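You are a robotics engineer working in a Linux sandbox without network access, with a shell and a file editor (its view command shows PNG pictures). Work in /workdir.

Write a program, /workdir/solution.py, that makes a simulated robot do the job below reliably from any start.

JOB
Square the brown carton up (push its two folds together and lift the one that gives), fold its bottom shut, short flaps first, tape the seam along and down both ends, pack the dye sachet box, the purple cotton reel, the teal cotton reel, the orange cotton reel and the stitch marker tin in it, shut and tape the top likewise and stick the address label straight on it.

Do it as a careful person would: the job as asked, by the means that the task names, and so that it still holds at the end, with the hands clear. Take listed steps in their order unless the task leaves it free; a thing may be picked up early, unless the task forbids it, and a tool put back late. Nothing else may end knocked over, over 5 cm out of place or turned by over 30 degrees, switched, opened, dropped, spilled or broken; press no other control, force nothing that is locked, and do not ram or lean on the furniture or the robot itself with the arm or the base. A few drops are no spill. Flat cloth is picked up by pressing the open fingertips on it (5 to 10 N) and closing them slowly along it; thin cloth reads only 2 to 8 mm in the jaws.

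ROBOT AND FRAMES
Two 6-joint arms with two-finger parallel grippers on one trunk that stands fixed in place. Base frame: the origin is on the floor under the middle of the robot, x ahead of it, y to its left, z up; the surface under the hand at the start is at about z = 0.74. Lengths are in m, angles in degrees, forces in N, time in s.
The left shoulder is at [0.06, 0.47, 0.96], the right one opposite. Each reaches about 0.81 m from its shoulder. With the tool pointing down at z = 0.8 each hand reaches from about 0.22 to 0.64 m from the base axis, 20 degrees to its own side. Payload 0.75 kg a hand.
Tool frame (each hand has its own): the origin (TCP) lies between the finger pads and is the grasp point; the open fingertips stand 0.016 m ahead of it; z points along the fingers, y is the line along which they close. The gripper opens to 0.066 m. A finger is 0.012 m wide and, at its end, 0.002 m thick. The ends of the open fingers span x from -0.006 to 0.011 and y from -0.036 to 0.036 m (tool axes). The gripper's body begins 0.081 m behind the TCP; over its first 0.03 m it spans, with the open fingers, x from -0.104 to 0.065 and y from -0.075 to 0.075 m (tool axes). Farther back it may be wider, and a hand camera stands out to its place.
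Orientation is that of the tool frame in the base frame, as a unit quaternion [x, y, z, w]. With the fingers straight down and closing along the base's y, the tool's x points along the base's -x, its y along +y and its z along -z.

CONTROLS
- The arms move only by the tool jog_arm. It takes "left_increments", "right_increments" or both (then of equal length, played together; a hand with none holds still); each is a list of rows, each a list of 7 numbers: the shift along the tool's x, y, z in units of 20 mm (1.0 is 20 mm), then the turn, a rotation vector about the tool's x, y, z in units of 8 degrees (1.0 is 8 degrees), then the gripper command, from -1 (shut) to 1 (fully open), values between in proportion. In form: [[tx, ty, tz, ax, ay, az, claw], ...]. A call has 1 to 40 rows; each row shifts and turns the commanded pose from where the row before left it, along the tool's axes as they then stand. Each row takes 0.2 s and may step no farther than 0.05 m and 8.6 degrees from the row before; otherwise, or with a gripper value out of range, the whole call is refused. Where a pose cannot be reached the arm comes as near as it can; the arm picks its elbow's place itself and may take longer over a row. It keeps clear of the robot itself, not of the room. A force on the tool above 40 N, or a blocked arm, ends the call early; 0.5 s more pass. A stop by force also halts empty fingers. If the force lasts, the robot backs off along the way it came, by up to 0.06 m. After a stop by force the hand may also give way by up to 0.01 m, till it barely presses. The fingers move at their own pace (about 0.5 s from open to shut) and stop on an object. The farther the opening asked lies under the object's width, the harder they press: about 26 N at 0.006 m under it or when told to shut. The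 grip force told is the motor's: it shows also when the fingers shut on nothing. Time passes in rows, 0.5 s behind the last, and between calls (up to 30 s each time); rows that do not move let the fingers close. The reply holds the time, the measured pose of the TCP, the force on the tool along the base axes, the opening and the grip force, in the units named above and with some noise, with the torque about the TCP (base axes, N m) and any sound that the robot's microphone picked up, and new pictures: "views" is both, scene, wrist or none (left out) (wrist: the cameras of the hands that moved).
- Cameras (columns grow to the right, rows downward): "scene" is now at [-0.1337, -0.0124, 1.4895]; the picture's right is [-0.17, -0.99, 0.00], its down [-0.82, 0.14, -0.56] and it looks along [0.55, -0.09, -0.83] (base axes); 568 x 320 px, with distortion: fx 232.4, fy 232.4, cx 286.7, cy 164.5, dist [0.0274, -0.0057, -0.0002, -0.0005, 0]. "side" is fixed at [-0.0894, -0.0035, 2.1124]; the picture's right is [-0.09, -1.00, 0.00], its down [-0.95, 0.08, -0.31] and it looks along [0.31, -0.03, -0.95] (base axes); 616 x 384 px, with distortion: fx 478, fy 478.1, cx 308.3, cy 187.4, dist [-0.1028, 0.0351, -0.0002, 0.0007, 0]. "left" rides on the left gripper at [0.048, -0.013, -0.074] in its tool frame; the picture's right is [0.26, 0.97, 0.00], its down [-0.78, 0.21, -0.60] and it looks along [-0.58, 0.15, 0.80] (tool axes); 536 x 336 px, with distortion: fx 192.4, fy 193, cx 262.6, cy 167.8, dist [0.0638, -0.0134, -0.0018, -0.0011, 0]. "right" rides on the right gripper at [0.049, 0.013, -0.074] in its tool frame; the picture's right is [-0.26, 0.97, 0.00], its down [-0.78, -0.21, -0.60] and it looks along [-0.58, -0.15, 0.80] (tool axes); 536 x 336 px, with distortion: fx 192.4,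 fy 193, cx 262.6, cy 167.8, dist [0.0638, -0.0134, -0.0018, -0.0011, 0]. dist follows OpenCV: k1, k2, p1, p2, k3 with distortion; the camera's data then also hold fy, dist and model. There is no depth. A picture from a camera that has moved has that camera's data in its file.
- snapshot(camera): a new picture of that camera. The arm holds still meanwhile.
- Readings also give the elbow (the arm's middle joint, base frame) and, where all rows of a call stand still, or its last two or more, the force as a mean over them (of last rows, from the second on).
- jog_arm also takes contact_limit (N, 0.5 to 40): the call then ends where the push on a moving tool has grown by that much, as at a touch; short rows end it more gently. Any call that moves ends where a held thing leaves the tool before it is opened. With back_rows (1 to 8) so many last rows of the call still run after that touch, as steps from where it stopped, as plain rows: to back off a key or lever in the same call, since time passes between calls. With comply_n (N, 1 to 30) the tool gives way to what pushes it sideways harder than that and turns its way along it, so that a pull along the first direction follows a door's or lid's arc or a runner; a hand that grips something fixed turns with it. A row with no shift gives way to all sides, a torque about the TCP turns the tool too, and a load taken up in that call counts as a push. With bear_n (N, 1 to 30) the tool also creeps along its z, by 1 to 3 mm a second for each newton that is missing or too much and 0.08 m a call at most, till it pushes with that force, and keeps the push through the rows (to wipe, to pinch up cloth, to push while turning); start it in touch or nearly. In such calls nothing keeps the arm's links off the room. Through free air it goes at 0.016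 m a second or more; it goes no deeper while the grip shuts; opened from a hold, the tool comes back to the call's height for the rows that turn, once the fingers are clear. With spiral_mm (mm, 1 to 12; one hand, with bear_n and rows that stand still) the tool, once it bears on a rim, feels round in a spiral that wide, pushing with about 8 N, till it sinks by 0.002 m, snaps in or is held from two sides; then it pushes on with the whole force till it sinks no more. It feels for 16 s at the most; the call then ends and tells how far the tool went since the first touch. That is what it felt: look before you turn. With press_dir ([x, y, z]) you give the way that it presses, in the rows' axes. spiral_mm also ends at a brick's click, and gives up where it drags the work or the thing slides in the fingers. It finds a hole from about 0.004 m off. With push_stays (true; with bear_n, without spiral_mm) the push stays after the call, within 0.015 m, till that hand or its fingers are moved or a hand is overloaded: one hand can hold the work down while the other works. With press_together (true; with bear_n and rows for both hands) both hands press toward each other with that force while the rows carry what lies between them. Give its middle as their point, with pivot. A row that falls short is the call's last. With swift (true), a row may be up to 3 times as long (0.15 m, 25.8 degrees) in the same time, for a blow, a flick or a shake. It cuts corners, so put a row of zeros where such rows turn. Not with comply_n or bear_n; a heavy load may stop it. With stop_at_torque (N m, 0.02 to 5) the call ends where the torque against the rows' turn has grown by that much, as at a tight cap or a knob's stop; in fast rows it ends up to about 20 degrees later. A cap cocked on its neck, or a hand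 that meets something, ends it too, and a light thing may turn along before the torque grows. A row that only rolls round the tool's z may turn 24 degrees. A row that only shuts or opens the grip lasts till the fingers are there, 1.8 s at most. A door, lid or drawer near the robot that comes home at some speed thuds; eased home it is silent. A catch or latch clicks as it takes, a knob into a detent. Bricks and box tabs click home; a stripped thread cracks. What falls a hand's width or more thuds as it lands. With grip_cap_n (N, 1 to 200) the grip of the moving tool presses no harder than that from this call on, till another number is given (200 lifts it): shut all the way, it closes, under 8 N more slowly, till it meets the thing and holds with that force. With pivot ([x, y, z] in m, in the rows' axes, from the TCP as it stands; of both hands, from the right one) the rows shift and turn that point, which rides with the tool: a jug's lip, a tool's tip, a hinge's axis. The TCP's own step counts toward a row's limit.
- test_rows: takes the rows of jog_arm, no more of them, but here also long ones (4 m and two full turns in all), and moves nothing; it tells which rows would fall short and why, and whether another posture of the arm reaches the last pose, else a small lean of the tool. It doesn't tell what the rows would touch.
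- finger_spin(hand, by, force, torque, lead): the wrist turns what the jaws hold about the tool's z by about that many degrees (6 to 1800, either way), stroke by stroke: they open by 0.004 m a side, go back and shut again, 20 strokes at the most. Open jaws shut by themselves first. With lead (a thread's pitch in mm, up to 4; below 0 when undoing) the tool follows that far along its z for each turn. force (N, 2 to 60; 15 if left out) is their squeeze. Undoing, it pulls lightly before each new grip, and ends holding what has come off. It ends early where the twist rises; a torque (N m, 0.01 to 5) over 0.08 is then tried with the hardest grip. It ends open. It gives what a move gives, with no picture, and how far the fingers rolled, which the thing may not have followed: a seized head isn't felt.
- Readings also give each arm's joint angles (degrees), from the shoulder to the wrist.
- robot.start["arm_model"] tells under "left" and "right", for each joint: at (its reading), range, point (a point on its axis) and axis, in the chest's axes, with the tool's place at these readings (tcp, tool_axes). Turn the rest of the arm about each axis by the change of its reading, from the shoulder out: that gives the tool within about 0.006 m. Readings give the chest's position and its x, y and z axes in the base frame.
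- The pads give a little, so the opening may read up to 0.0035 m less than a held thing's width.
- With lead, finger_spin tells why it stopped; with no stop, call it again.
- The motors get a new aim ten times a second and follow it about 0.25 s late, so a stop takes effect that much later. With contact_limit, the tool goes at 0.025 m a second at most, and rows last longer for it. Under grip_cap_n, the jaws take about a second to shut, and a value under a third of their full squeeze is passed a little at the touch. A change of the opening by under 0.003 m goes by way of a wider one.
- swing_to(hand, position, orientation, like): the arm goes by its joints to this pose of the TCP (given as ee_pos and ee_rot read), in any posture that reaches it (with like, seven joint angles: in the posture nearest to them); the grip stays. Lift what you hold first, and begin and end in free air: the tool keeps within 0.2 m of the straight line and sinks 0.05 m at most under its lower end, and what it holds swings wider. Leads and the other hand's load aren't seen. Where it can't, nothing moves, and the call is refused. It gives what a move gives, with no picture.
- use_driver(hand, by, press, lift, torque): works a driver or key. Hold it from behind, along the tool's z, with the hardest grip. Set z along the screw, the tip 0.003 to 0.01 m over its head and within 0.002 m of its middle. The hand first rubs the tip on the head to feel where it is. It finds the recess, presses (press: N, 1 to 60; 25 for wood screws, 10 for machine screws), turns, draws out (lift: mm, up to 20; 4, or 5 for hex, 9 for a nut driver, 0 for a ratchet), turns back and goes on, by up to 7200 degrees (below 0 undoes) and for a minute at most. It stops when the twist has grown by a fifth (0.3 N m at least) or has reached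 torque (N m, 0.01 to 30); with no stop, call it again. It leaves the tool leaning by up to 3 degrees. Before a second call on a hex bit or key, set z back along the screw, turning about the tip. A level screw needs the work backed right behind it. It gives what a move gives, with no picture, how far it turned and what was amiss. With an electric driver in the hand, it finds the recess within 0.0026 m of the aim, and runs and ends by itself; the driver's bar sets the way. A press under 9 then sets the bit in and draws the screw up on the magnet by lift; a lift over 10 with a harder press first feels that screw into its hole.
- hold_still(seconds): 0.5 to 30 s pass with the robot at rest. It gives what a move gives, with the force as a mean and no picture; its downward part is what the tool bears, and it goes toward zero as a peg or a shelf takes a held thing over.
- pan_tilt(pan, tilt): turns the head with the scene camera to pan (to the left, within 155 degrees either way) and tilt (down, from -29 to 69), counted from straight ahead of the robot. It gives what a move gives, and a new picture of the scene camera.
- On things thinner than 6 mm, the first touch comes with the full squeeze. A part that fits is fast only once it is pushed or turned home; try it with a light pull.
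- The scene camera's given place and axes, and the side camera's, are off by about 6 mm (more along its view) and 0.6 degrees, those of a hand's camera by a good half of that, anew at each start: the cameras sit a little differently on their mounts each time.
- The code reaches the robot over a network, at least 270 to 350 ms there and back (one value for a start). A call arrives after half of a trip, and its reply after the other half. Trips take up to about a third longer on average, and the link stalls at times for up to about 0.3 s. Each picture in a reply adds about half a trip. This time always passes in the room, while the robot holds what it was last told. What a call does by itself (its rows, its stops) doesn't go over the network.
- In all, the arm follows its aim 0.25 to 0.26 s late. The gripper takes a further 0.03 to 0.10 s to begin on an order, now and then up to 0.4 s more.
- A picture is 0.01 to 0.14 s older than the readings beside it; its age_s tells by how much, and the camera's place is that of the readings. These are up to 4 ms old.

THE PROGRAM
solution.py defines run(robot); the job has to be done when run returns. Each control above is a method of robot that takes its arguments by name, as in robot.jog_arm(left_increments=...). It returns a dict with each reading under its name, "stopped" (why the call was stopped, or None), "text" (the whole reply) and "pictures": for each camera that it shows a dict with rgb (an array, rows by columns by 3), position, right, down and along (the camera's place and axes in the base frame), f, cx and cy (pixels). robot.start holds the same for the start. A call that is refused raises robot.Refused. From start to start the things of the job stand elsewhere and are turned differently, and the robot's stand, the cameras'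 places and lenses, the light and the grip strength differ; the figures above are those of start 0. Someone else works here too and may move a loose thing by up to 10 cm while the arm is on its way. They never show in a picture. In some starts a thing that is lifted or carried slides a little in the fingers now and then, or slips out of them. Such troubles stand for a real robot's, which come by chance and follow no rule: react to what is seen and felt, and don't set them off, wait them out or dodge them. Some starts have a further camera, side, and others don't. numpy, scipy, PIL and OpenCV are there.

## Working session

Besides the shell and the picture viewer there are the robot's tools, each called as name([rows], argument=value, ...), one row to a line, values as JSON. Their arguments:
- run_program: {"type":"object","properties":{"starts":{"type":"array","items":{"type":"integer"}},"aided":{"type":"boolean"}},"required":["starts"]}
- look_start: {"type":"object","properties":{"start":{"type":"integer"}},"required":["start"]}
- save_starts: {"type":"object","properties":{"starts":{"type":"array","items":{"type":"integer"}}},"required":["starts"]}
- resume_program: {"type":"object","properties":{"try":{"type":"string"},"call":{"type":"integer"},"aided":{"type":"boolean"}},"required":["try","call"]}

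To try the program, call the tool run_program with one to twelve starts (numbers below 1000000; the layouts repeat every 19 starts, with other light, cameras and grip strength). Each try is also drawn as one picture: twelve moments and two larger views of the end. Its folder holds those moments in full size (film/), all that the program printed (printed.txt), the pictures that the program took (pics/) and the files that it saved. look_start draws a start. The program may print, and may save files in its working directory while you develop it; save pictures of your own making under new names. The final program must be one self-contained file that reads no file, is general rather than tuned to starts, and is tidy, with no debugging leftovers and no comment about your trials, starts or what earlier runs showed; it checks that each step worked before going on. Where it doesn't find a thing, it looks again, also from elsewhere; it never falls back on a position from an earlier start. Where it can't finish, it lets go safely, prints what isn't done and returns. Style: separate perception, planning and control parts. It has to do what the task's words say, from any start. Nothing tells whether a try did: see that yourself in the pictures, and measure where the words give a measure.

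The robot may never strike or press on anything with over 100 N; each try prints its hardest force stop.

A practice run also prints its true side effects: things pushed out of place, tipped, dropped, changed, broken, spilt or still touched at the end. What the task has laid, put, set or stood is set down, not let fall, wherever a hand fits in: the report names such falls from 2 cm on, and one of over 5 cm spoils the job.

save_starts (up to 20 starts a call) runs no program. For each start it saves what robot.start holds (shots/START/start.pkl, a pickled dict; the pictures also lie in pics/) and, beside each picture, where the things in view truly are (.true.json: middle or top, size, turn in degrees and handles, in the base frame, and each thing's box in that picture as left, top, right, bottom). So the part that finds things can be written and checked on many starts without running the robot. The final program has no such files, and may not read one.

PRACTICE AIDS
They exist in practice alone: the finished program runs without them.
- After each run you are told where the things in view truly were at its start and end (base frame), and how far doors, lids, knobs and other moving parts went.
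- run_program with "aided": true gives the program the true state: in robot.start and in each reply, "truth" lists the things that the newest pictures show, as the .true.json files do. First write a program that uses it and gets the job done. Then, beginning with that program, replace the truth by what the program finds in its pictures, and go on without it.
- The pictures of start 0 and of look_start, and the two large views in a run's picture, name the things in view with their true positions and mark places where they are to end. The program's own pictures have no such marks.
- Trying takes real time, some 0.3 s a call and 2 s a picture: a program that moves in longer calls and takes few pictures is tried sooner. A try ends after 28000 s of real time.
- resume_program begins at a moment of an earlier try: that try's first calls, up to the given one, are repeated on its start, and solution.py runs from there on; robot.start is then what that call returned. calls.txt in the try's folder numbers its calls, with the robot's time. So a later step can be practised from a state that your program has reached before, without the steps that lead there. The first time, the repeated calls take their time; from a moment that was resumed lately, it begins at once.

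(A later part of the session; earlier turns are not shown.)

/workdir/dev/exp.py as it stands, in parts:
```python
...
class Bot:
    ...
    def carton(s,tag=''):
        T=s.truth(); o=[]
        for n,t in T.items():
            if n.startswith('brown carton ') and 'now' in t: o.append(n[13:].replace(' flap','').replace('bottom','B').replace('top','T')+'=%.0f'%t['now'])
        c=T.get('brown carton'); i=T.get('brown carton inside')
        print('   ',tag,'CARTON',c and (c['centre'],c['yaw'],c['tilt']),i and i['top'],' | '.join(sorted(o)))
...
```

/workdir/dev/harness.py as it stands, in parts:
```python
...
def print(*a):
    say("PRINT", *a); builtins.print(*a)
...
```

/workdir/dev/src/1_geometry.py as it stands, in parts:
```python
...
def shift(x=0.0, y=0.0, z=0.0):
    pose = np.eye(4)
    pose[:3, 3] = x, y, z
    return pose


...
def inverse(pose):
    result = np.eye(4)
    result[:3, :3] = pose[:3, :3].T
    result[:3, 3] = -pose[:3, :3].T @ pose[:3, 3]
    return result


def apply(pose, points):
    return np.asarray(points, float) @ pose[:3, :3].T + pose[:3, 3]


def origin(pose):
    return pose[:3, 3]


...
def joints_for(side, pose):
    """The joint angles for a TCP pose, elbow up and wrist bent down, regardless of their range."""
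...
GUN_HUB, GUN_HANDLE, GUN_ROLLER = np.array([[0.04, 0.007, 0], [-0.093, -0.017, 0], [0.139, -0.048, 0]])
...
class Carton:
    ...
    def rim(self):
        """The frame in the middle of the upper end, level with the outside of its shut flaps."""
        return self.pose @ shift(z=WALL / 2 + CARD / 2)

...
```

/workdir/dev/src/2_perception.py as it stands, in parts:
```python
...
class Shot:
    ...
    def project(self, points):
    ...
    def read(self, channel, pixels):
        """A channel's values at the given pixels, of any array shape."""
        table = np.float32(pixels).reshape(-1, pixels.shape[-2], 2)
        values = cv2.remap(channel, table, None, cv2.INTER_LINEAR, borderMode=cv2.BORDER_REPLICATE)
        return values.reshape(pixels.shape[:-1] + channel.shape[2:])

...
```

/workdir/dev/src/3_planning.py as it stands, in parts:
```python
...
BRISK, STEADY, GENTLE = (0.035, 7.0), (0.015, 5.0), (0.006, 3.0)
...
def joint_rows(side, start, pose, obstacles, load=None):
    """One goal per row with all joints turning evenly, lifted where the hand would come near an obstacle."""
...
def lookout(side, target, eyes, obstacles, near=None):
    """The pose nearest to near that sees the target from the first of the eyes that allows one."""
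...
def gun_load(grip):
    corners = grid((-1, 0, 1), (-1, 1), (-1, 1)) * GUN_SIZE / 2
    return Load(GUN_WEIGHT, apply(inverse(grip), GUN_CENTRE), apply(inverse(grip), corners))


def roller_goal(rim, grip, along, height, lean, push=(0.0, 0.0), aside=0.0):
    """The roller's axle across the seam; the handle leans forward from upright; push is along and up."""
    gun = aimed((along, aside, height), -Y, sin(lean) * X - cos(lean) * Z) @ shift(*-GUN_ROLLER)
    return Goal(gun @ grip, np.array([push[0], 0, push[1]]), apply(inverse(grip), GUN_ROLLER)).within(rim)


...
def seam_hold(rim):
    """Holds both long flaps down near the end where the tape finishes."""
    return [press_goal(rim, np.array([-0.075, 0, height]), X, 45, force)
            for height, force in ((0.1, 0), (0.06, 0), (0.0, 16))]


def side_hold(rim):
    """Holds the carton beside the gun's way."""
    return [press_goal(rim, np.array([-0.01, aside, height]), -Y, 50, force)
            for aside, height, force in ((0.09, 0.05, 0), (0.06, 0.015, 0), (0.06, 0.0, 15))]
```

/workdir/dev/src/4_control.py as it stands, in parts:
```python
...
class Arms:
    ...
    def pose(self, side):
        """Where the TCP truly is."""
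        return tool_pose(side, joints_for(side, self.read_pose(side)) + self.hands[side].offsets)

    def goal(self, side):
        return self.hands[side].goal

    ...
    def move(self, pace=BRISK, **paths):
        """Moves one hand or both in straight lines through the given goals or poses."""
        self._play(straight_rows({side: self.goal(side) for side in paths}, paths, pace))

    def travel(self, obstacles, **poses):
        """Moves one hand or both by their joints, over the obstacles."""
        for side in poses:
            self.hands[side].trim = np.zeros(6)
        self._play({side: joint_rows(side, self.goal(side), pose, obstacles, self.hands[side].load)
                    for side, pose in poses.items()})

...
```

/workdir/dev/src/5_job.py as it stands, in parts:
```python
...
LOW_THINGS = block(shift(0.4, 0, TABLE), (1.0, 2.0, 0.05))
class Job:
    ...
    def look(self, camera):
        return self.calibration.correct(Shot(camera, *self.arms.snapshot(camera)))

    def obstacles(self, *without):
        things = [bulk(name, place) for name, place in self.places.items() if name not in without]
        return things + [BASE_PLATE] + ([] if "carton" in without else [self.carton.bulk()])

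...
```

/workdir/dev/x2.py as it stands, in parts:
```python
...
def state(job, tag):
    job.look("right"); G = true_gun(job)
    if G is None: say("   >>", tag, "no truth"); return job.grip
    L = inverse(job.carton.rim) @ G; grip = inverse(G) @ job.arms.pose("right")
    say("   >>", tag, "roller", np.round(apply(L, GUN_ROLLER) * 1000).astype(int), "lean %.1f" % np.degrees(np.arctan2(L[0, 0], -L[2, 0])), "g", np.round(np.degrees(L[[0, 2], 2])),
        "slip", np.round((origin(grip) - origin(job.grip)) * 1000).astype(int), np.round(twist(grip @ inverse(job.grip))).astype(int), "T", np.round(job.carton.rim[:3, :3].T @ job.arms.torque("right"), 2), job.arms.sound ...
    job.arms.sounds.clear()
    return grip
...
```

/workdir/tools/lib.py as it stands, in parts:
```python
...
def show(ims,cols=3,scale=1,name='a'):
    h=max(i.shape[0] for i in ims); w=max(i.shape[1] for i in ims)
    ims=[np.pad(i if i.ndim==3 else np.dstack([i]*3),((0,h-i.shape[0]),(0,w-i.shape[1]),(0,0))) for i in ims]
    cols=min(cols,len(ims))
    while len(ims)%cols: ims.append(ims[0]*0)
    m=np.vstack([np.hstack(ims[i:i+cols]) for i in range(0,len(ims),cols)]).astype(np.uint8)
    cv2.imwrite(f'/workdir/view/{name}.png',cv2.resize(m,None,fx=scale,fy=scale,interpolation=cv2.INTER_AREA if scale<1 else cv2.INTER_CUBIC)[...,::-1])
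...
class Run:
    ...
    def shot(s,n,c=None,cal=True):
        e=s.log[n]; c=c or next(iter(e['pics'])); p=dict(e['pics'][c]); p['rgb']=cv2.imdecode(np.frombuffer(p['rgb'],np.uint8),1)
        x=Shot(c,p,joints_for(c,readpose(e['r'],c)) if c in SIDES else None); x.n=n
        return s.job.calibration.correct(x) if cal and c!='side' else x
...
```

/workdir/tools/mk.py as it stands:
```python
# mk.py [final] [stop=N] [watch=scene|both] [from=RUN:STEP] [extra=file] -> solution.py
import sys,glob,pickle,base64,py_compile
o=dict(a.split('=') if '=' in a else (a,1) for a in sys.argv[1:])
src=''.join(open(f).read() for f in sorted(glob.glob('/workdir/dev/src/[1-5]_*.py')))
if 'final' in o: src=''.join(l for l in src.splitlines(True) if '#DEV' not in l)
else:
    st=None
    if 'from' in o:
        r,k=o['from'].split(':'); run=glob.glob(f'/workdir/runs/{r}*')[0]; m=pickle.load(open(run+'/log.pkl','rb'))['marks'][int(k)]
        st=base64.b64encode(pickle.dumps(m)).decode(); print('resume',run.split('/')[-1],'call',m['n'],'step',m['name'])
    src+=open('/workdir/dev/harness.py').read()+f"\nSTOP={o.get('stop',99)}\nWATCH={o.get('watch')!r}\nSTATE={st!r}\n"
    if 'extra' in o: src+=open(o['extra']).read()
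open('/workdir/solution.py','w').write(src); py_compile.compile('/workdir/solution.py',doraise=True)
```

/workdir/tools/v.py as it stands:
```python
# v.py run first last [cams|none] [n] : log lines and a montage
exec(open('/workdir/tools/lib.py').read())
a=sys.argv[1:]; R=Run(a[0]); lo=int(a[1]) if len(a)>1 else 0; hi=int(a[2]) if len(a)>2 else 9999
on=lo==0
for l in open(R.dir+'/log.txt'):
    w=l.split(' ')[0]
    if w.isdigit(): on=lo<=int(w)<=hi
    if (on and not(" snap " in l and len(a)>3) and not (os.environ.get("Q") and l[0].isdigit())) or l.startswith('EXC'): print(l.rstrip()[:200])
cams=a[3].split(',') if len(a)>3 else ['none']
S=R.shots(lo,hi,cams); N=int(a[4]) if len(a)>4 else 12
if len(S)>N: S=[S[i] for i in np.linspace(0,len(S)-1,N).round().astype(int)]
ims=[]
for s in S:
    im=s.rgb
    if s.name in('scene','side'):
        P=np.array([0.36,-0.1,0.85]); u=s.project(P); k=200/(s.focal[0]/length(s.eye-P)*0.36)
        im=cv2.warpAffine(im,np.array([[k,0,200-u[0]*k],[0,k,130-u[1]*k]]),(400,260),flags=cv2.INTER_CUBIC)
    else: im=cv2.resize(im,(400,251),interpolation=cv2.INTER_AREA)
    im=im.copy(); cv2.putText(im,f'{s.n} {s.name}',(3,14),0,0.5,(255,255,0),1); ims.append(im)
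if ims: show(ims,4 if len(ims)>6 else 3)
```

View /workdir/view/a.png

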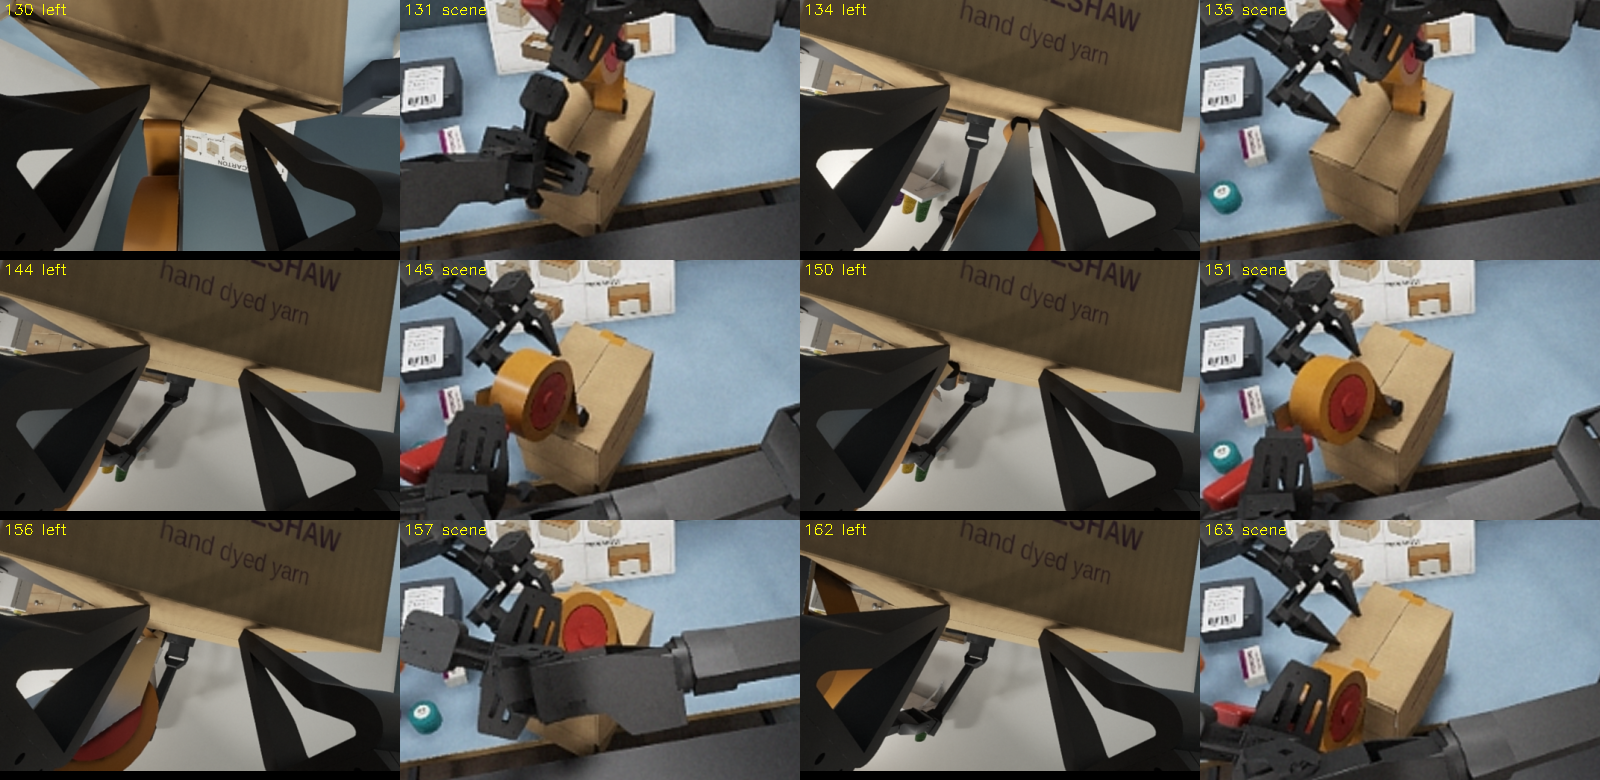

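```bash
cd /workdir && cat dev/x1.py > dev/x2.py; cat >> dev/x2.py <<'E'
def go(job, tag, *stages, pace=GENTLE):
    job.arms.move(pace, right=[roller_goal(job.carton.rim, job.grip, *s) for s in stages]); state(job, tag)
def tape1(job):
    arms = job.arms; rim = job.carton.rim
    go(job, "press", (0.135, -0.045, -4), (0.128, -0.045, -4, (-4, 0)), (0.128, -0.045, -4, (-9, 0)))
    go(job, "up", (0.128, 0.0, -4, (-9, 0)))
    go(job, "corner", (0.127, 0.012, -2, (-5, 0)), (0.122, 0.022, 2, (-1, 0)))
    go(job, "corner", (0.104, 0.02, 6))
    go(job, "corner", (0.102, 0.015, 8, (-1, -10)))
    go(job, "top", (0.06, 0.015, 14, (-1, -10)))
    go(job, "top", (0.0, 0.015, 16, (-1, -10))); job.look("left"); job.look("scene")
    up = seam_hold(rim)[1]
    arms.move(STEADY, left=[replace(up, pose=shift(*rim[:3, :3] @ (-0.02, 0, 0)) @ up.pose)] + side_hold(rim)); state(job, "held")
def tape2(job):
    arms = job.arms; rim = job.carton.rim
    go(job, "top", (-0.06, 0.015, 18, (-1, -10)))
    go(job, "top", (-0.115, 0.015, 20, (-1, -10)))
    go(job, "corner", (-0.14, 0.012, 26, (0, -3)))
    go(job, "corner", (-0.145, 0.005, 45), (-0.138, -0.008, 50))
    go(job, "corner", (-0.128, -0.008, 52, (9, -1))); job.look("scene")
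    go(job, "down", (-0.128, -0.03, 52, (9, -1)))
    go(job, "down", (-0.128, -0.052, 52, (9, -1))); job.look("scene")
    go(job, "cut", (-0.128, -0.052, 40, (9, -1)))
    go(job, "cut", (-0.130, -0.054, 30, (9, -1))); job.look("scene")
    go(job, "off", (-0.15, -0.054, 30))
    go(job, "off", (-0.17, -0.04, 35)); job.look("scene")
    go(job, "away", (-0.17, 0.08, 35), (-0.05, 0.1, 20, (0, 0), -0.2), pace=STEADY); job.look("scene"); job.look("side")
Job.steps = (lambda old: lambda s: old(s) + [("tape1", lambda: tape1(s)), ("tape2", lambda: tape2(s))])(Job.steps)
E
python3 tools/mk.py from=048:6 extra=dev/x2.py
```

```text
resume 048_start15 call 113 step end
```

resume_program(try="048_start15", call=113, aided=true)

```text
start 15: the program ran to its end; ended at 334 s after 44 calls; force stops 0; side effects: yarn carton back bottom is still touched; yarn gun is still touched; picture: runs/050_start15/film.png
truly, at the start (base frame, m): brown carton middle [0.442, -0.045, 0.742], turned -90.0 degrees; dye sachet box middle [0.449, 0.183, 0.755], turned 10.0 degrees; brown carton inside top [0.397, -0.045, 0.818], turned -90.0 degrees; purple cotton reel middle [0.362, 0.306, 0.761], turned -159.0 degrees; teal cotton reel middle [0.337, 0.23, 0.761], turned -80.0 degrees; orange cotton reel middle [0.479, 0.308, 0.761], turned -128.0 degrees; stitch marker tin middle [0.38, 0.399, 0.753], turned 77.0 degrees; address label middle [0.562, 0.23, 0.815], turned -90.0 degrees; brown carton left bottom flap middle [0.357, -0.01, 0.748], turned to 0.0 degrees (shut 90.0, open 0.0); brown carton front bottom flap middle [0.353, -0.045, 0.742], turned to 0.0 degrees (shut 90.0, open 0.0); brown carton left wall middle [0.442, -0.01, 0.748], turned to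 2.0 degrees (shut 90.0, open 0.0); brown carton back bottom flap middle [0.353, -0.195, 0.751], turned to 0.0 degrees (shut 90.0, open 0.0); brown carton left top flap middle [0.527, -0.01, 0.748], turned to 0.0 degrees (shut 90.0, open 0.0); brown carton back wall middle [0.442, -0.195, 0.751], turned to 178.0 degrees (shut 90.0, open 0.0); brown carton front top flap middle [0.531, -0.045, 0.742], turned to 0.0 degrees (shut 90.0, open 0.0); brown carton back top flap middle [0.531, -0.195, 0.751], turned to 0.0 degrees (shut 90.0, open 0.0)
truly, at the end (base frame, m): brown carton middle [0.292, -0.129, 0.866], turned -36.0 degrees; dye sachet box middle [0.449, 0.184, 0.755], turned 10.0 degrees; brown carton inside top [0.337, -0.067, 0.911], turned -36.0 degrees; purple cotton reel middle [0.362, 0.306, 0.761], turned -159.0 degrees; teal cotton reel middle [0.337, 0.23, 0.761], turned -80.0 degrees; orange cotton reel middle [0.479, 0.308, 0.761], turned -128.0 degrees; stitch marker tin middle [0.38, 0.399, 0.753], turned 77.0 degrees; address label middle [0.562, 0.23, 0.815], turned -90.0 degrees; brown carton back bottom flap middle [0.365, -0.039, 0.917], turned to 90.7 degrees (shut 90.0, open 0.0); brown carton back wall middle [0.387, -0.008, 0.866], turned to 92.6 degrees (shut 90.0, open 0.0); red tape gun middle [0.169, 0.055, 1.015], turned -36.0 degrees; brown carton left bottom flap middle [0.278, -0.026, 0.904], turned to 104.2 degrees (shut 90.0, open 0.0); brown carton front bottom flap middle [0.314, -0.098, 0.917], turned to 90.6 degrees (shut 90.0, open 0.0); brown carton right bottom flap middle [0.401, -0.111, 0.904], turned to 104.0 degrees (shut 90.0, open 0.0); brown carton left wall middle [0.249, -0.003, 0.866], turned to 87.4 degrees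 (shut 90.0, open 0.0); brown carton right wall middle [0.43, -0.134, 0.866], turned to 87.4 degrees (shut 90.0, open 0.0)
truly, parts that move: brown carton left bottom flap turns from 90 (shut) to 0 (open) degrees: 0 at the start, 0 to 104.2 on the way, 104.2 at the end; brown carton front bottom flap turns from 90 (shut) to 0 (open) degrees: 0 at the start, 0 to 90.7 on the way, 90.6 at the end; brown carton left wall turns from 90 (shut) to 0 (open) degrees: 2 at the start, 2 to 87.4 on the way, 87.4 at the end; brown carton back bottom flap turns from 90 (shut) to 0 (open) degrees: 0 at the start, 0 to 90.7 on the way, 90.7 at the end; brown carton left top flap turns from 90 (shut) to 0 (open) degrees: 0 at the start, -0.3 to 0 on the way, -0.3 at the end; brown carton back wall turns from 90 (shut) to 0 (open) degrees: 178 at the start, 92.6 to 178 on the way, 92.6 at the end; brown carton front top flap turns from 90 (shut) to 0 (open) degrees: 0 at the start, 0 to 0 on the way, 0 at the end; brown carton back top flap turns from 90 (shut) to 0 (open) degrees: 0 at the start, 0 to 0 on the way, 0 at the end
```

```bash
cd /workdir && Q=1 python3 tools/v.py - 0 999 scene,left,side 12 | grep -v "TEXT heard"
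```

```text
== 6 tape1 (call 113)
   >> press roller [130   2 -49] lean 0.0 g [-0. -0.] slip [0 1 0] [-1  0 -5] T [-0.29 -0.88  0.15] ['rip']
   >> up roller [129   2  -1] lean 0.6 g [ 1. -0.] slip [1 2 0] [ 1  0 -6] T [ 0.24 -0.81 -0.1 ] ['rip']
   >> corner roller [120   5  21] lean 2.0 g [-2. -1.] slip [-1  0  0] [-2 -1 -1] T [-0.15  0.28  0.12] []
   >> corner roller [108   0  18] lean 6.8 g [ 0. -0.] slip [-2  0  0] [ 1  0 -1] T [-0.17  0.26  0.05] []
   >> corner roller [105  -1  14] lean 8.3 g [ 1. -0.] slip [-1  0 -1] [2 0 0] T [-0.28  0.03  0.03] ['rip']
   >> top roller [65 -1 14] lean 14.5 g [ 1. -0.] slip [-2 -1  0] [1 0 0] T [ 0.14 -0.05  0.12] ['rip']
   >> top roller [ 7  1 15] lean 16.8 g [-0.  0.] slip [-1 -1  0] [0 0 0] T [ 0.26 -0.22  0.12] ['rip', 'rip']
   >> held roller [ 5  2 15] lean 16.5 g [-0.  0.] slip [-1 -1  0] [0 0 0] T [ 0.16 -0.22  0.09] []
== 7 tape2 (call 131)
   >> top roller [-52  -3  14] lean 18.9 g [0. 1.] slip [-2 -2  0] [0 1 0] T [ 0.18 -0.18  0.15] ['rip', 'rip']
   >> top roller [-124   -3    3] lean 18.3 g [-2.  1.] slip [-5  1  1] [-1  1  1] T [0.29 0.2  0.15] ['rip', 'rip']
   >> corner roller [-137   -3    7] lean 25.5 g [-1.  1.] slip [-2 -3  2] [0 1 0] T [0.06 0.43 0.14] []
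   >> corner roller [-132   -1   -9] lean 49.1 g [-1. -0.] slip [-5 -3  2] [0 1 1] T [-0.1   0.45  0.04] []
   >> corner roller [-122    3  -21] lean 45.3 g [-3. -0.] slip [-5 -3  1] [-1  1  7] T [-0.07  1.22 -0.05] ['rip']
   >> down roller [-125    4  -43] lean 44.8 g [-3. -0.] slip [-4 -4  2] [-1  1  8] T [-0.05  0.91 -0.26] ['rip']
   >> down roller [-124    3  -67] lean 45.3 g [-3. -0.] slip [-5 -4  2] [-1  1  7] T [-0.23  0.96 -0.32] []
   >> cut roller [-129    2  -57] lean 34.1 g [-4.  0.] slip [-4 -4  2] [-3  2  8] T [ 0.    0.44 -0.26] []
   >> cut roller [-136    3  -53] lean 24.4 g [-4.  0.] slip [-3 -4  2] [-4  3  7] T [ 0.02  0.47 -0.22] []
   >> off roller [-168    3  -62] lean 22.9 g [-1. -1.] slip [-3 -4  1] [-1  0  7] T [0.12 0.1  0.06] []
   >> off roller [-186    2  -50] lean 27.8 g [0. 0.] slip [-3 -3  2] [0 0 7] T [0.06 0.48 0.17] []
EXC                                                                                              ~~~~~^^^
  File "solution.py", line 1525, in tape2
    go(job, "away", (-0.17, 0.08, 35), (-0.05, 0.1, 20, (0, 0), -0.2), pace=STEADY); job.look("scene"); job.look("side")
    ~~^^^^^^^^^^^^^^^^^^^^^^^^^^^^^^^^^^^^^^^^^^^^^^^^^^^^^^^^^^^^^^^^^^^^^^^^^^^^^
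  File "solution.py", line 1500, in go
    job.arms.move(pace, right=[roller_goal(job.carton.rim, job.grip, *s) for s in stages]); state(job, tag)
    ~~~~~~~~~~~~~^^^^^^^^^^^^^^^^^^^^^^^^^^^^^^^^^^^^^^^^^^^^^^^^^^^^^^^^^^^^^^^^^^^^^^^^^
  File "solution.py", line 1168, in move
    self._play(straight_rows({side: self.goal(side) for side in paths}, paths, pace))
    ~~~~~~~~~~^^^^^^^^^^^^^^^^^^^^^^^^^^^^^^^^^^^^^^^^^^^^^^^^^^^^^^^^^^^^^^^^^^^^^^^
  File "solution.py", line 1212, in _play
    check_path(side, [goal.pose for goal in goals], self.hands[side].joints)
    ~~~~~~~~~~^^^^^^^^^^^^^^^^^^^^^^^^^^^^^^^^^^^^^^^^^^^^^^^^^^^^^^^^^^^^^^
  File "solution.py", line 782, in check_path
    raise Unreachable(f"the {side} arm cannot reach {np.round(origin(poses[-1]), 2)}")
<run_path>.Unreachable: the right arm cannot reach [ 0.15 -0.17  1.21]
```

View /workdir/view/a.png

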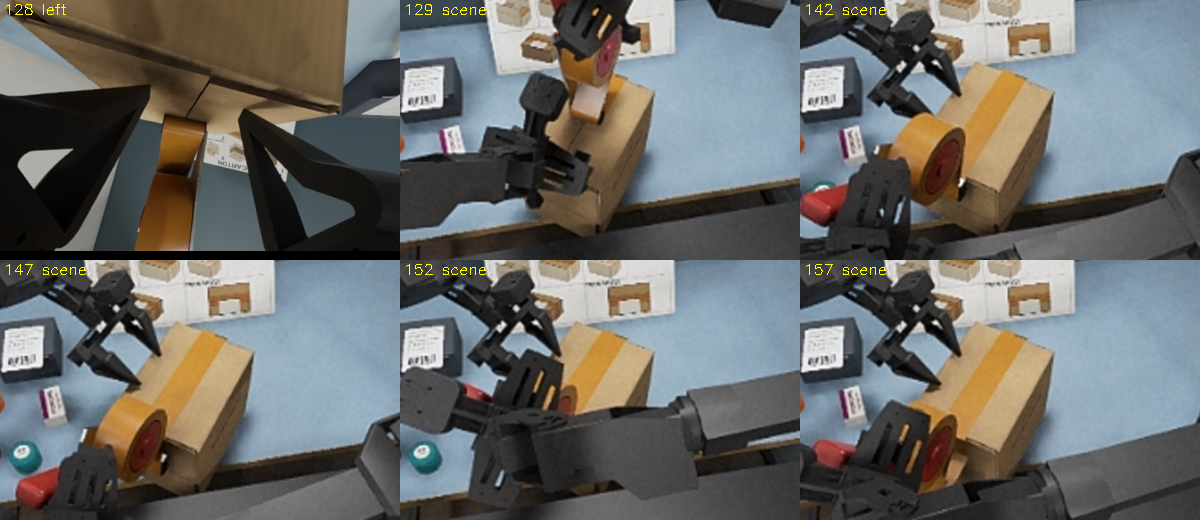

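```bash
cd /workdir && ls runs/050_start15 runs/050_start15/film && python3 - <<'E'
exec(open('/workdir/tools/lib.py').read())
R=Run('050'); s=R.shot(157); u=s.project(apply(R.job.carton.rim,[-0.13,0,-0.03])).astype(int)
a=cv2.resize(s.rgb[u[1]-40:u[1]+40,u[0]-50:u[0]+50],None,fx=6,fy=6,interpolation=cv2.INTER_CUBIC)
f=sorted(glob.glob(R.dir+'/film/*'))[-2:]; print(f)
show([a]+[cv2.imread(x)[...,::-1] for x in f],3,0.7)
E
```

```text
runs/050_start15:
calls.txt
film
film.png
log.pkl
log.txt
pics
printed.txt
solution.py

runs/050_start15/film:
00_270s.png
01_287s.png
02_287s.png
03_292s.png
04_307s.png
05_318s.png
06_318s.png
07_323s.png
08_329s.png
09_334s.png
10_334s.png
11_334s.png
['/workdir/runs/050_start15/film/10_334s.png', '/workdir/runs/050_start15/film/11_334s.png']
```

View /workdir/view/a.png

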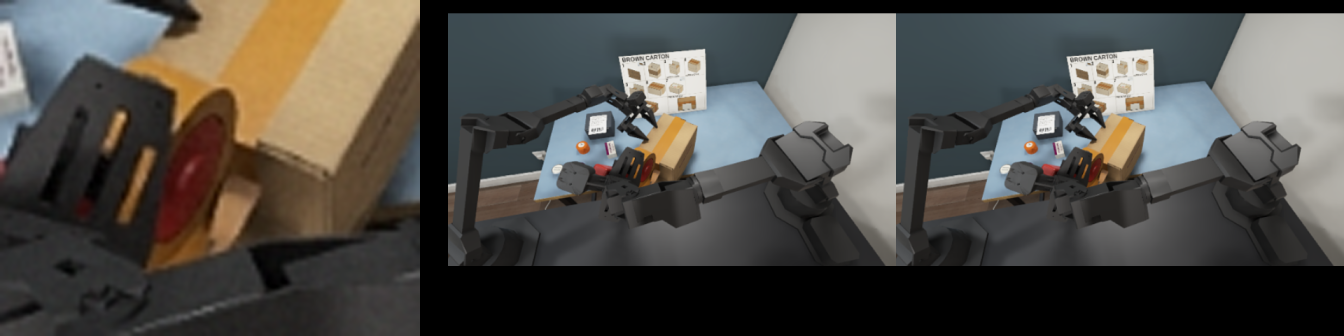

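```bash
cd /workdir && python3 - <<'E'
s=open('dev/x2.py').read()
a=s.index("def tape2"); b=s.index("Job.steps = (lambda old: lambda s: old(s) + [(\"tape1\"")
s=s[:a]+'''def tape2(job):
    arms = job.arms; rim = job.carton.rim
    go(job, "top", (-0.10, 0.015, 20, (-1, -10)))
    go(job, "top", (-0.118, 0.015, 20, (-1, -8)), (-0.135, 0.014, 24, (0, -2)))
    go(job, "corner", (-0.148, 0.014, 45), (-0.14, 0.006, 52))
    go(job, "corner", (-0.128, 0.004, 54, (8, 0)))
    go(job, "down", (-0.128, -0.02, 54, (8, 0)))
    go(job, "down", (-0.128, -0.032, 54, (8, 0)))
    go(job, "down", (-0.128, -0.044, 54, (8, 0)))
def tape3(job):
    arms = job.arms; rim = job.carton.rim
    go(job, "cut", (-0.126, -0.052, 38, (12, 0)))
    go(job, "cut", (-0.126, -0.055, 30, (15, 0)))
    go(job, "cut", (-0.128, -0.065, 28, (15, 0)))
    go(job, "cut", (-0.128, -0.07, 22, (15, 0)))
    for a in (0.16, 0.18, 0.2, 0.22, 0.24): go(job, "off", (-a, -0.05 + (a - 0.16) * 0.3, 30))
    job.travel(right=roller_goal(rim, job.grip, 0.1, 0.03, 10, aside=-0.17).pose); job.look("scene")
    arms.move(STEADY, left=side_hold(rim)[::-1]); job.look("scene")
    p = apply(rim, (-0.113, 0, -0.03)); job.travel(left=lookout("left", p, [apply(rim, (-0.25, 0.05, 0.08))], job.obstacles(), arms.goal("left").pose)); job.look("left")
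    p = apply(rim, (0.113, 0, -0.03)); job.travel(left=lookout("left", p, [apply(rim, (0.2, 0.15, 0.08)),apply(rim, (0.16, 0.2, 0.08))], job.obstacles(), arms.goal("left").pose)); job.look("left")
'''+s[b:].replace('lambda: tape2(s))]','lambda: tape2(s)), ("tape3", lambda: tape3(s))]')
open('dev/x2.py','w').write(s)
E
python3 tools/mk.py from=050:7 extra=dev/x2.py
```

```text
resume 050_start15 call 131 step tape2
```

resume_program(try="050_start15", call=131, aided=true)

```text
start 15: the program ran to its end; ended at 347 s after 35 calls; force stops 1, the hardest at 40 N; side effects: yarn gun is still touched; picture: runs/051_start15/film.png
truly, at the start (base frame, m): brown carton middle [0.442, -0.045, 0.742], turned -90.0 degrees; dye sachet box middle [0.449, 0.183, 0.755], turned 10.0 degrees; brown carton inside top [0.397, -0.045, 0.818], turned -90.0 degrees; purple cotton reel middle [0.362, 0.306, 0.761], turned -159.0 degrees; teal cotton reel middle [0.337, 0.23, 0.761], turned -80.0 degrees; orange cotton reel middle [0.479, 0.308, 0.761], turned -128.0 degrees; stitch marker tin middle [0.38, 0.399, 0.753], turned 77.0 degrees; address label middle [0.562, 0.23, 0.815], turned -90.0 degrees; brown carton left bottom flap middle [0.357, -0.01, 0.748], turned to 0.0 degrees (shut 90.0, open 0.0); brown carton front bottom flap middle [0.353, -0.045, 0.742], turned to 0.0 degrees (shut 90.0, open 0.0); brown carton left wall middle [0.442, -0.01, 0.748], turned to 2.0 degrees (shut 90.0, open 0.0); brown carton back bottom flap middle [0.353, -0.195, 0.751], turned to 0.0 degrees (shut 90.0, open 0.0); brown carton left top flap middle [0.527, -0.01, 0.748], turned to 0.0 degrees (shut 90.0, open 0.0); brown carton back wall middle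 [0.442, -0.195, 0.751], turned to 178.0 degrees (shut 90.0, open 0.0); brown carton front top flap middle [0.531, -0.045, 0.742], turned to 0.0 degrees (shut 90.0, open 0.0); brown carton back top flap middle [0.531, -0.195, 0.751], turned to 0.0 degrees (shut 90.0, open 0.0)
truly, at the end (base frame, m): brown carton middle [0.311, -0.143, 0.866], turned -33.0 degrees; dye sachet box middle [0.449, 0.184, 0.755], turned 10.0 degrees; brown carton inside top [0.353, -0.078, 0.911], turned -33.0 degrees; purple cotton reel middle [0.362, 0.306, 0.761], turned -159.0 degrees; teal cotton reel middle [0.337, 0.23, 0.761], turned -80.0 degrees; orange cotton reel middle [0.479, 0.308, 0.761], turned -128.0 degrees; stitch marker tin middle [0.38, 0.399, 0.753], turned 77.0 degrees; address label middle [0.562, 0.23, 0.815], turned -90.0 degrees; brown carton back bottom flap middle [0.38, -0.05, 0.917], turned to 90.7 degrees (shut 90.0, open 0.0); brown carton back wall middle [0.401, -0.018, 0.866], turned to 92.6 degrees (shut 90.0, open 0.0); red tape gun middle [0.177, 0.055, 1.028], turned -57.0 degrees; brown carton left bottom flap middle [0.292, -0.04, 0.904], turned to 104.2 degrees (shut 90.0, open 0.0); brown carton front bottom flap middle [0.332, -0.111, 0.917], turned to 90.6 degrees (shut 90.0, open 0.0); brown carton right bottom flap middle [0.419, -0.12, 0.904], turned to 104.0 degrees (shut 90.0, open 0.0); brown carton left wall middle [0.262, -0.019, 0.866], turned to 87.4 degrees (shut 90.0, open 0.0); brown carton right wall middle [0.449, -0.141, 0.866], turned to 87.4 degrees (shut 90.0, open 0.0)
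truly, parts that move: brown carton left bottom flap turns from 90 (shut) to 0 (open) degrees: 0 at the start, 0 to 104.2 on the way, 104.2 at the end; brown carton front bottom flap turns from 90 (shut) to 0 (open) degrees: 0 at the start, 0 to 90.7 on the way, 90.6 at the end; brown carton left wall turns from 90 (shut) to 0 (open) degrees: 2 at the start, 2 to 87.4 on the way, 87.4 at the end; brown carton back bottom flap turns from 90 (shut) to 0 (open) degrees: 0 at the start, 0 to 90.7 on the way, 90.7 at the end; brown carton left top flap turns from 90 (shut) to 0 (open) degrees: 0 at the start, -0.3 to 0 on the way, -0.3 at the end; brown carton back wall turns from 90 (shut) to 0 (open) degrees: 178 at the start, 92.6 to 178 on the way, 92.6 at the end; brown carton front top flap turns from 90 (shut) to 0 (open) degrees: 0 at the start, 0 to 0 on the way, 0 at the end; brown carton back top flap turns from 90 (shut) to 0 (open) degrees: 0 at the start, 0 to 0 on the way, 0 at the end
```

```bash
cd /workdir && Q=1 python3 tools/v.py - 0 999 scene,left,side 6 | grep -v "TEXT heard" | cut -c1-170
```

```text
== 7 tape2 (call 131)
   >> top roller [-90   2  15] lean 21.1 g [-1.  0.] slip [-2 -3  1] [-1  0  0] T [ 0.12 -0.29  0.16] ['rip', 'rip', 'rip']
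   >> top roller [-133   -3   10] lean 23.4 g [-0.  1.] slip [-2 -3  1] [1 1 0] T [0.14 0.46 0.14] ['rip']
   >> corner roller [-136    0    5] lean 50.9 g [-1. -0.] slip [-6 -3  2] [0 1 0] T [0.02 0.56 0.19] []
   >> corner roller [-120    1    7] lean 51.4 g [-1.  1.] slip [-4 -4  2] [1 1 3] T [-0.18  0.63 -0.31] []
   >> down roller [-120    0    7] lean 54.1 g [-1.  1.] slip [-4 -4  2] [0 3 2] T [-0.17  0.16 -0.21] []
   >> down roller [-122   -2  -44] lean 47.3 g [-4.  2.] slip [-4 -5  2] [0 3 7] T [ 0.16  0.83 -0.09] ['rip']
   >> down roller [-121   -4  -54] lean 48.3 g [-4.  2.] slip [-3 -4  2] [-1  4  7] T [-0.    0.67 -0.22] []
== 8 tape3 (call 145)
   >> cut roller [-124   -5  -53] lean 33.6 g [-2.  3.] slip [-3 -4  2] [0 4 7] T [ 0.03  0.78 -0.2 ] ['snap']
   >> cut roller [-110    2  -46] lean 26.7 g [-2.  2.] slip [-2 -4  2] [-1  3  7] T [ 0.1   0.71 -0.17] []
   >> cut roller [-112    1  -50] lean 26.1 g [-1.  2.] slip [-2 -3  2] [-2  4  7] T [ 0.04  0.67 -0.06] []
   >> cut roller [-119    1  -48] lean 19.5 g [1. 2.] slip [-1 -3  2] [0 4 7] T [-0.11  0.67 -0.16] []
   >> off roller [-172    2  -55] lean 24.7 g [2. 1.] slip [-2 -4  1] [2 0 5] T [0.04 0.46 0.13] []
   >> off roller [-195    4  -49] lean 23.7 g [1. 0.] slip [-1 -4  1] [1 0 6] T [0.25 0.27 0.14] []
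   >> off roller [-215    3  -43] lean 23.7 g [1. 0.] slip [-1 -4  2] [2 0 6] T [0.27 0.3  0.15] []
   >> off roller [-233    2  -36] lean 24.3 g [ 0. -0.] slip [ 0 -4  2] [1 0 6] T [0.28 0.28 0.13] []
   >> off roller [-254    1  -31] lean 24.0 g [3. 1.] slip [ 0 -4  1] [4 0 6] T [0.24 0.3  0.12] []
    TEXT stopped in row 6 (right hand): the force on the tool passed its limit at 40 N (the readings are from after the stop); the commanded pose is now the measured one
EXC s)
                                                                                                                             ~~~~~^^^
  File "solution.py", line 1528, in tape3
    job.travel(right=roller_goal(rim, job.grip, 0.1, 0.03, 10, aside=-0.17).pose); job.look("scene")
    ~~~~~~~~~~^^^^^^^^^^^^^^^^^^^^^^^^^^^^^^^^^^^^^^^^^^^^^^^^^^^^^^^^^^^^^^^^^^^
  File "solution.py", line 1271, in travel
    self.arms.travel(self.obstacles() + [LOW_THINGS], **poses)
    ~~~~~~~~~~~~~~~~^^^^^^^^^^^^^^^^^^^^^^^^^^^^^^^^^^^^^^^^^^
  File "solution.py", line 1174, in travel
    self._play({side: joint_rows(side, self.goal(side), pose, obstacles, self.hands[side].load)
    ~~~~~~~~~~^^^^^^^^^^^^^^^^^^^^^^^^^^^^^^^^^^^^^^^^^^^^^^^^^^^^^^^^^^^^^^^^^^^^^^^^^^^^^^^^^
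                for side, pose in poses.items()})
                ^^^^^^^^^^^^^^^^^^^^^^^^^^^^^^^^^
  File "solution.py", line 1228, in _play
    self._recover()
    ~~~~~~~~~~~~~^^
  File "solution.py", line 1240, in _recover
    raise Stopped(reason)
<run_path>.Stopped: stopped in row 6 (right hand): the force on the tool passed its limit at 40 N (the readings are from after the stop); the commanded pose is now the me
```

View /workdir/view/a.png

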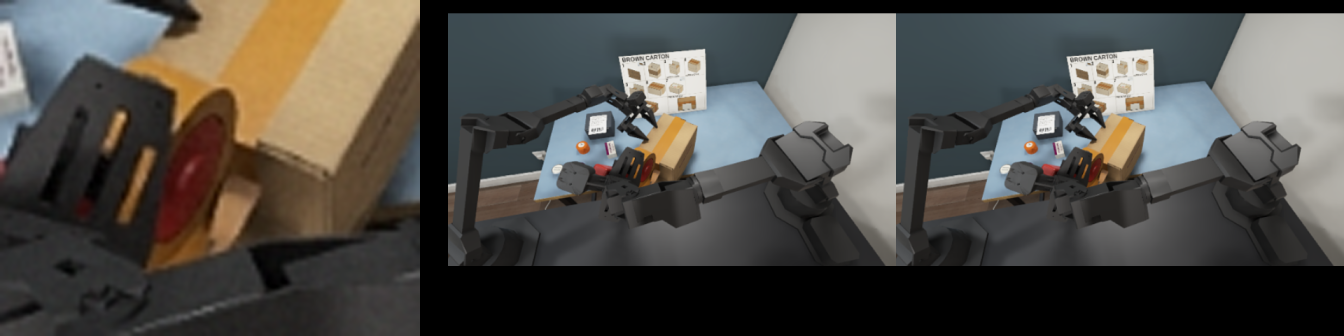

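```bash
cd /workdir; python3 - <<'E'
exec(open('/workdir/tools/lib.py').read())
R=Run('051'); f=sorted(glob.glob(R.dir+'/film/*'))[-4:]; print(f)
show([cv2.imread(x)[...,::-1] for x in f[:3]],3,0.8)
for n in sorted(R.log)[-5:]:
    r=R.log[n]['r']; print(n,R.log[n]['name'],r['right_ee_pos'],r['right_joint angles'],r['right_wrist_force'],r['right_wrist_torque'],r['right_elbow'])
j=R.job; rim=j.carton.rim; st=roller_goal(rim,j.grip,-0.24,-0.026,30)
for g in joint_rows('right',st,roller_goal(rim, j.grip, 0.1, 0.03, 10, aside=-0.17).pose,j.obstacles()+[LOW_THINGS],gun_load(j.grip))[:8]: print(origin(g.pose),apply(g.pose@inverse(j.grip),GUN_ROLLER),joints_for('right',g.pose).round())
E
```

```text
['/workdir/runs/051_start15/film/08_338s.png', '/workdir/runs/051_start15/film/09_338s.png', '/workdir/runs/051_start15/film/10_347s.png', '/workdir/runs/051_start15/film/11_347s.png']
162 jog_arm [0.0884, 0.1218, 1.0759] [101.0, 42.9, 0.0, 32.8, -44.8, 89.5, 32.0] [4.7, -20.0, -10.2] [0.37, 0.1, 0.12] [0.013, -0.2271, 1.1391]
163 snapshot [0.0884, 0.1218, 1.0759] [101.0, 42.9, 0.0, 32.8, -44.8, 89.5, 32.0] [4.7, -20.0, -10.2] [0.37, 0.1, 0.12] [0.013, -0.2271, 1.1391]
164 jog_arm [0.1455, 0.0984, 1.066] [94.0, 43.8, 0.0, 29.8, -39.0, 96.3, 17.3] [-1.9, 2.5, -0.5] [0.08, 0.18, -0.05] [0.0431, -0.2198, 1.1349]
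165 swing_to [0.1456, 0.0981, 1.0649] [94.0, 43.8, 0.0, 30.0, -39.0, 96.2, 17.4] [-1.3, 7.1, 0.4] [0.01, 0.28, -0.12] [0.0431, -0.2198, 1.1349]
166 swing_to [0.1457, 0.0987, 1.0637] [94.0, 43.8, 0.0, 30.3, -39.0, 96.0, 17.5] [-0.8, 0.4, -7.2] [0.24, 0.3, 0.07] [0.0431, -0.2198, 1.1349]
[0.1238 0.0928 1.0486] [ 0.1778 -0.0121  0.89  ] [ 97.  47.  28. -44. 101.  14.]
[0.1564 0.0895 1.1037] [0.1986 0.0099 0.9277] [ 93.  41.  28. -40.  97.  14.]
[0.188  0.0645 1.0853] [ 0.2217 -0.0472  0.9257] [ 89.  42.  28. -37. 103.   5.]
[0.216  0.0394 1.1146] [ 0.2397 -0.0735  0.954 ] [ 85.  38.  28. -34. 106.   0.]
[0.2428 0.0258 1.1215] [ 0.2567 -0.0869  0.9596] [ 80.  36.  28. -30. 106.  -2.]
[ 0.2653 -0.0007  1.2039] [ 0.282  -0.0624  1.0168] [ 76.  22.  38. -25.  94.   1.]
[ 0.2841 -0.0293  1.2101] [ 0.2955 -0.0887  1.0219] [ 72.  16.  45. -22.  91.  -1.]
[ 0.2993 -0.0589  1.2052] [ 0.3061 -0.1149  1.0157] [ 67.   9.  56. -18.  86.  -2.]
```

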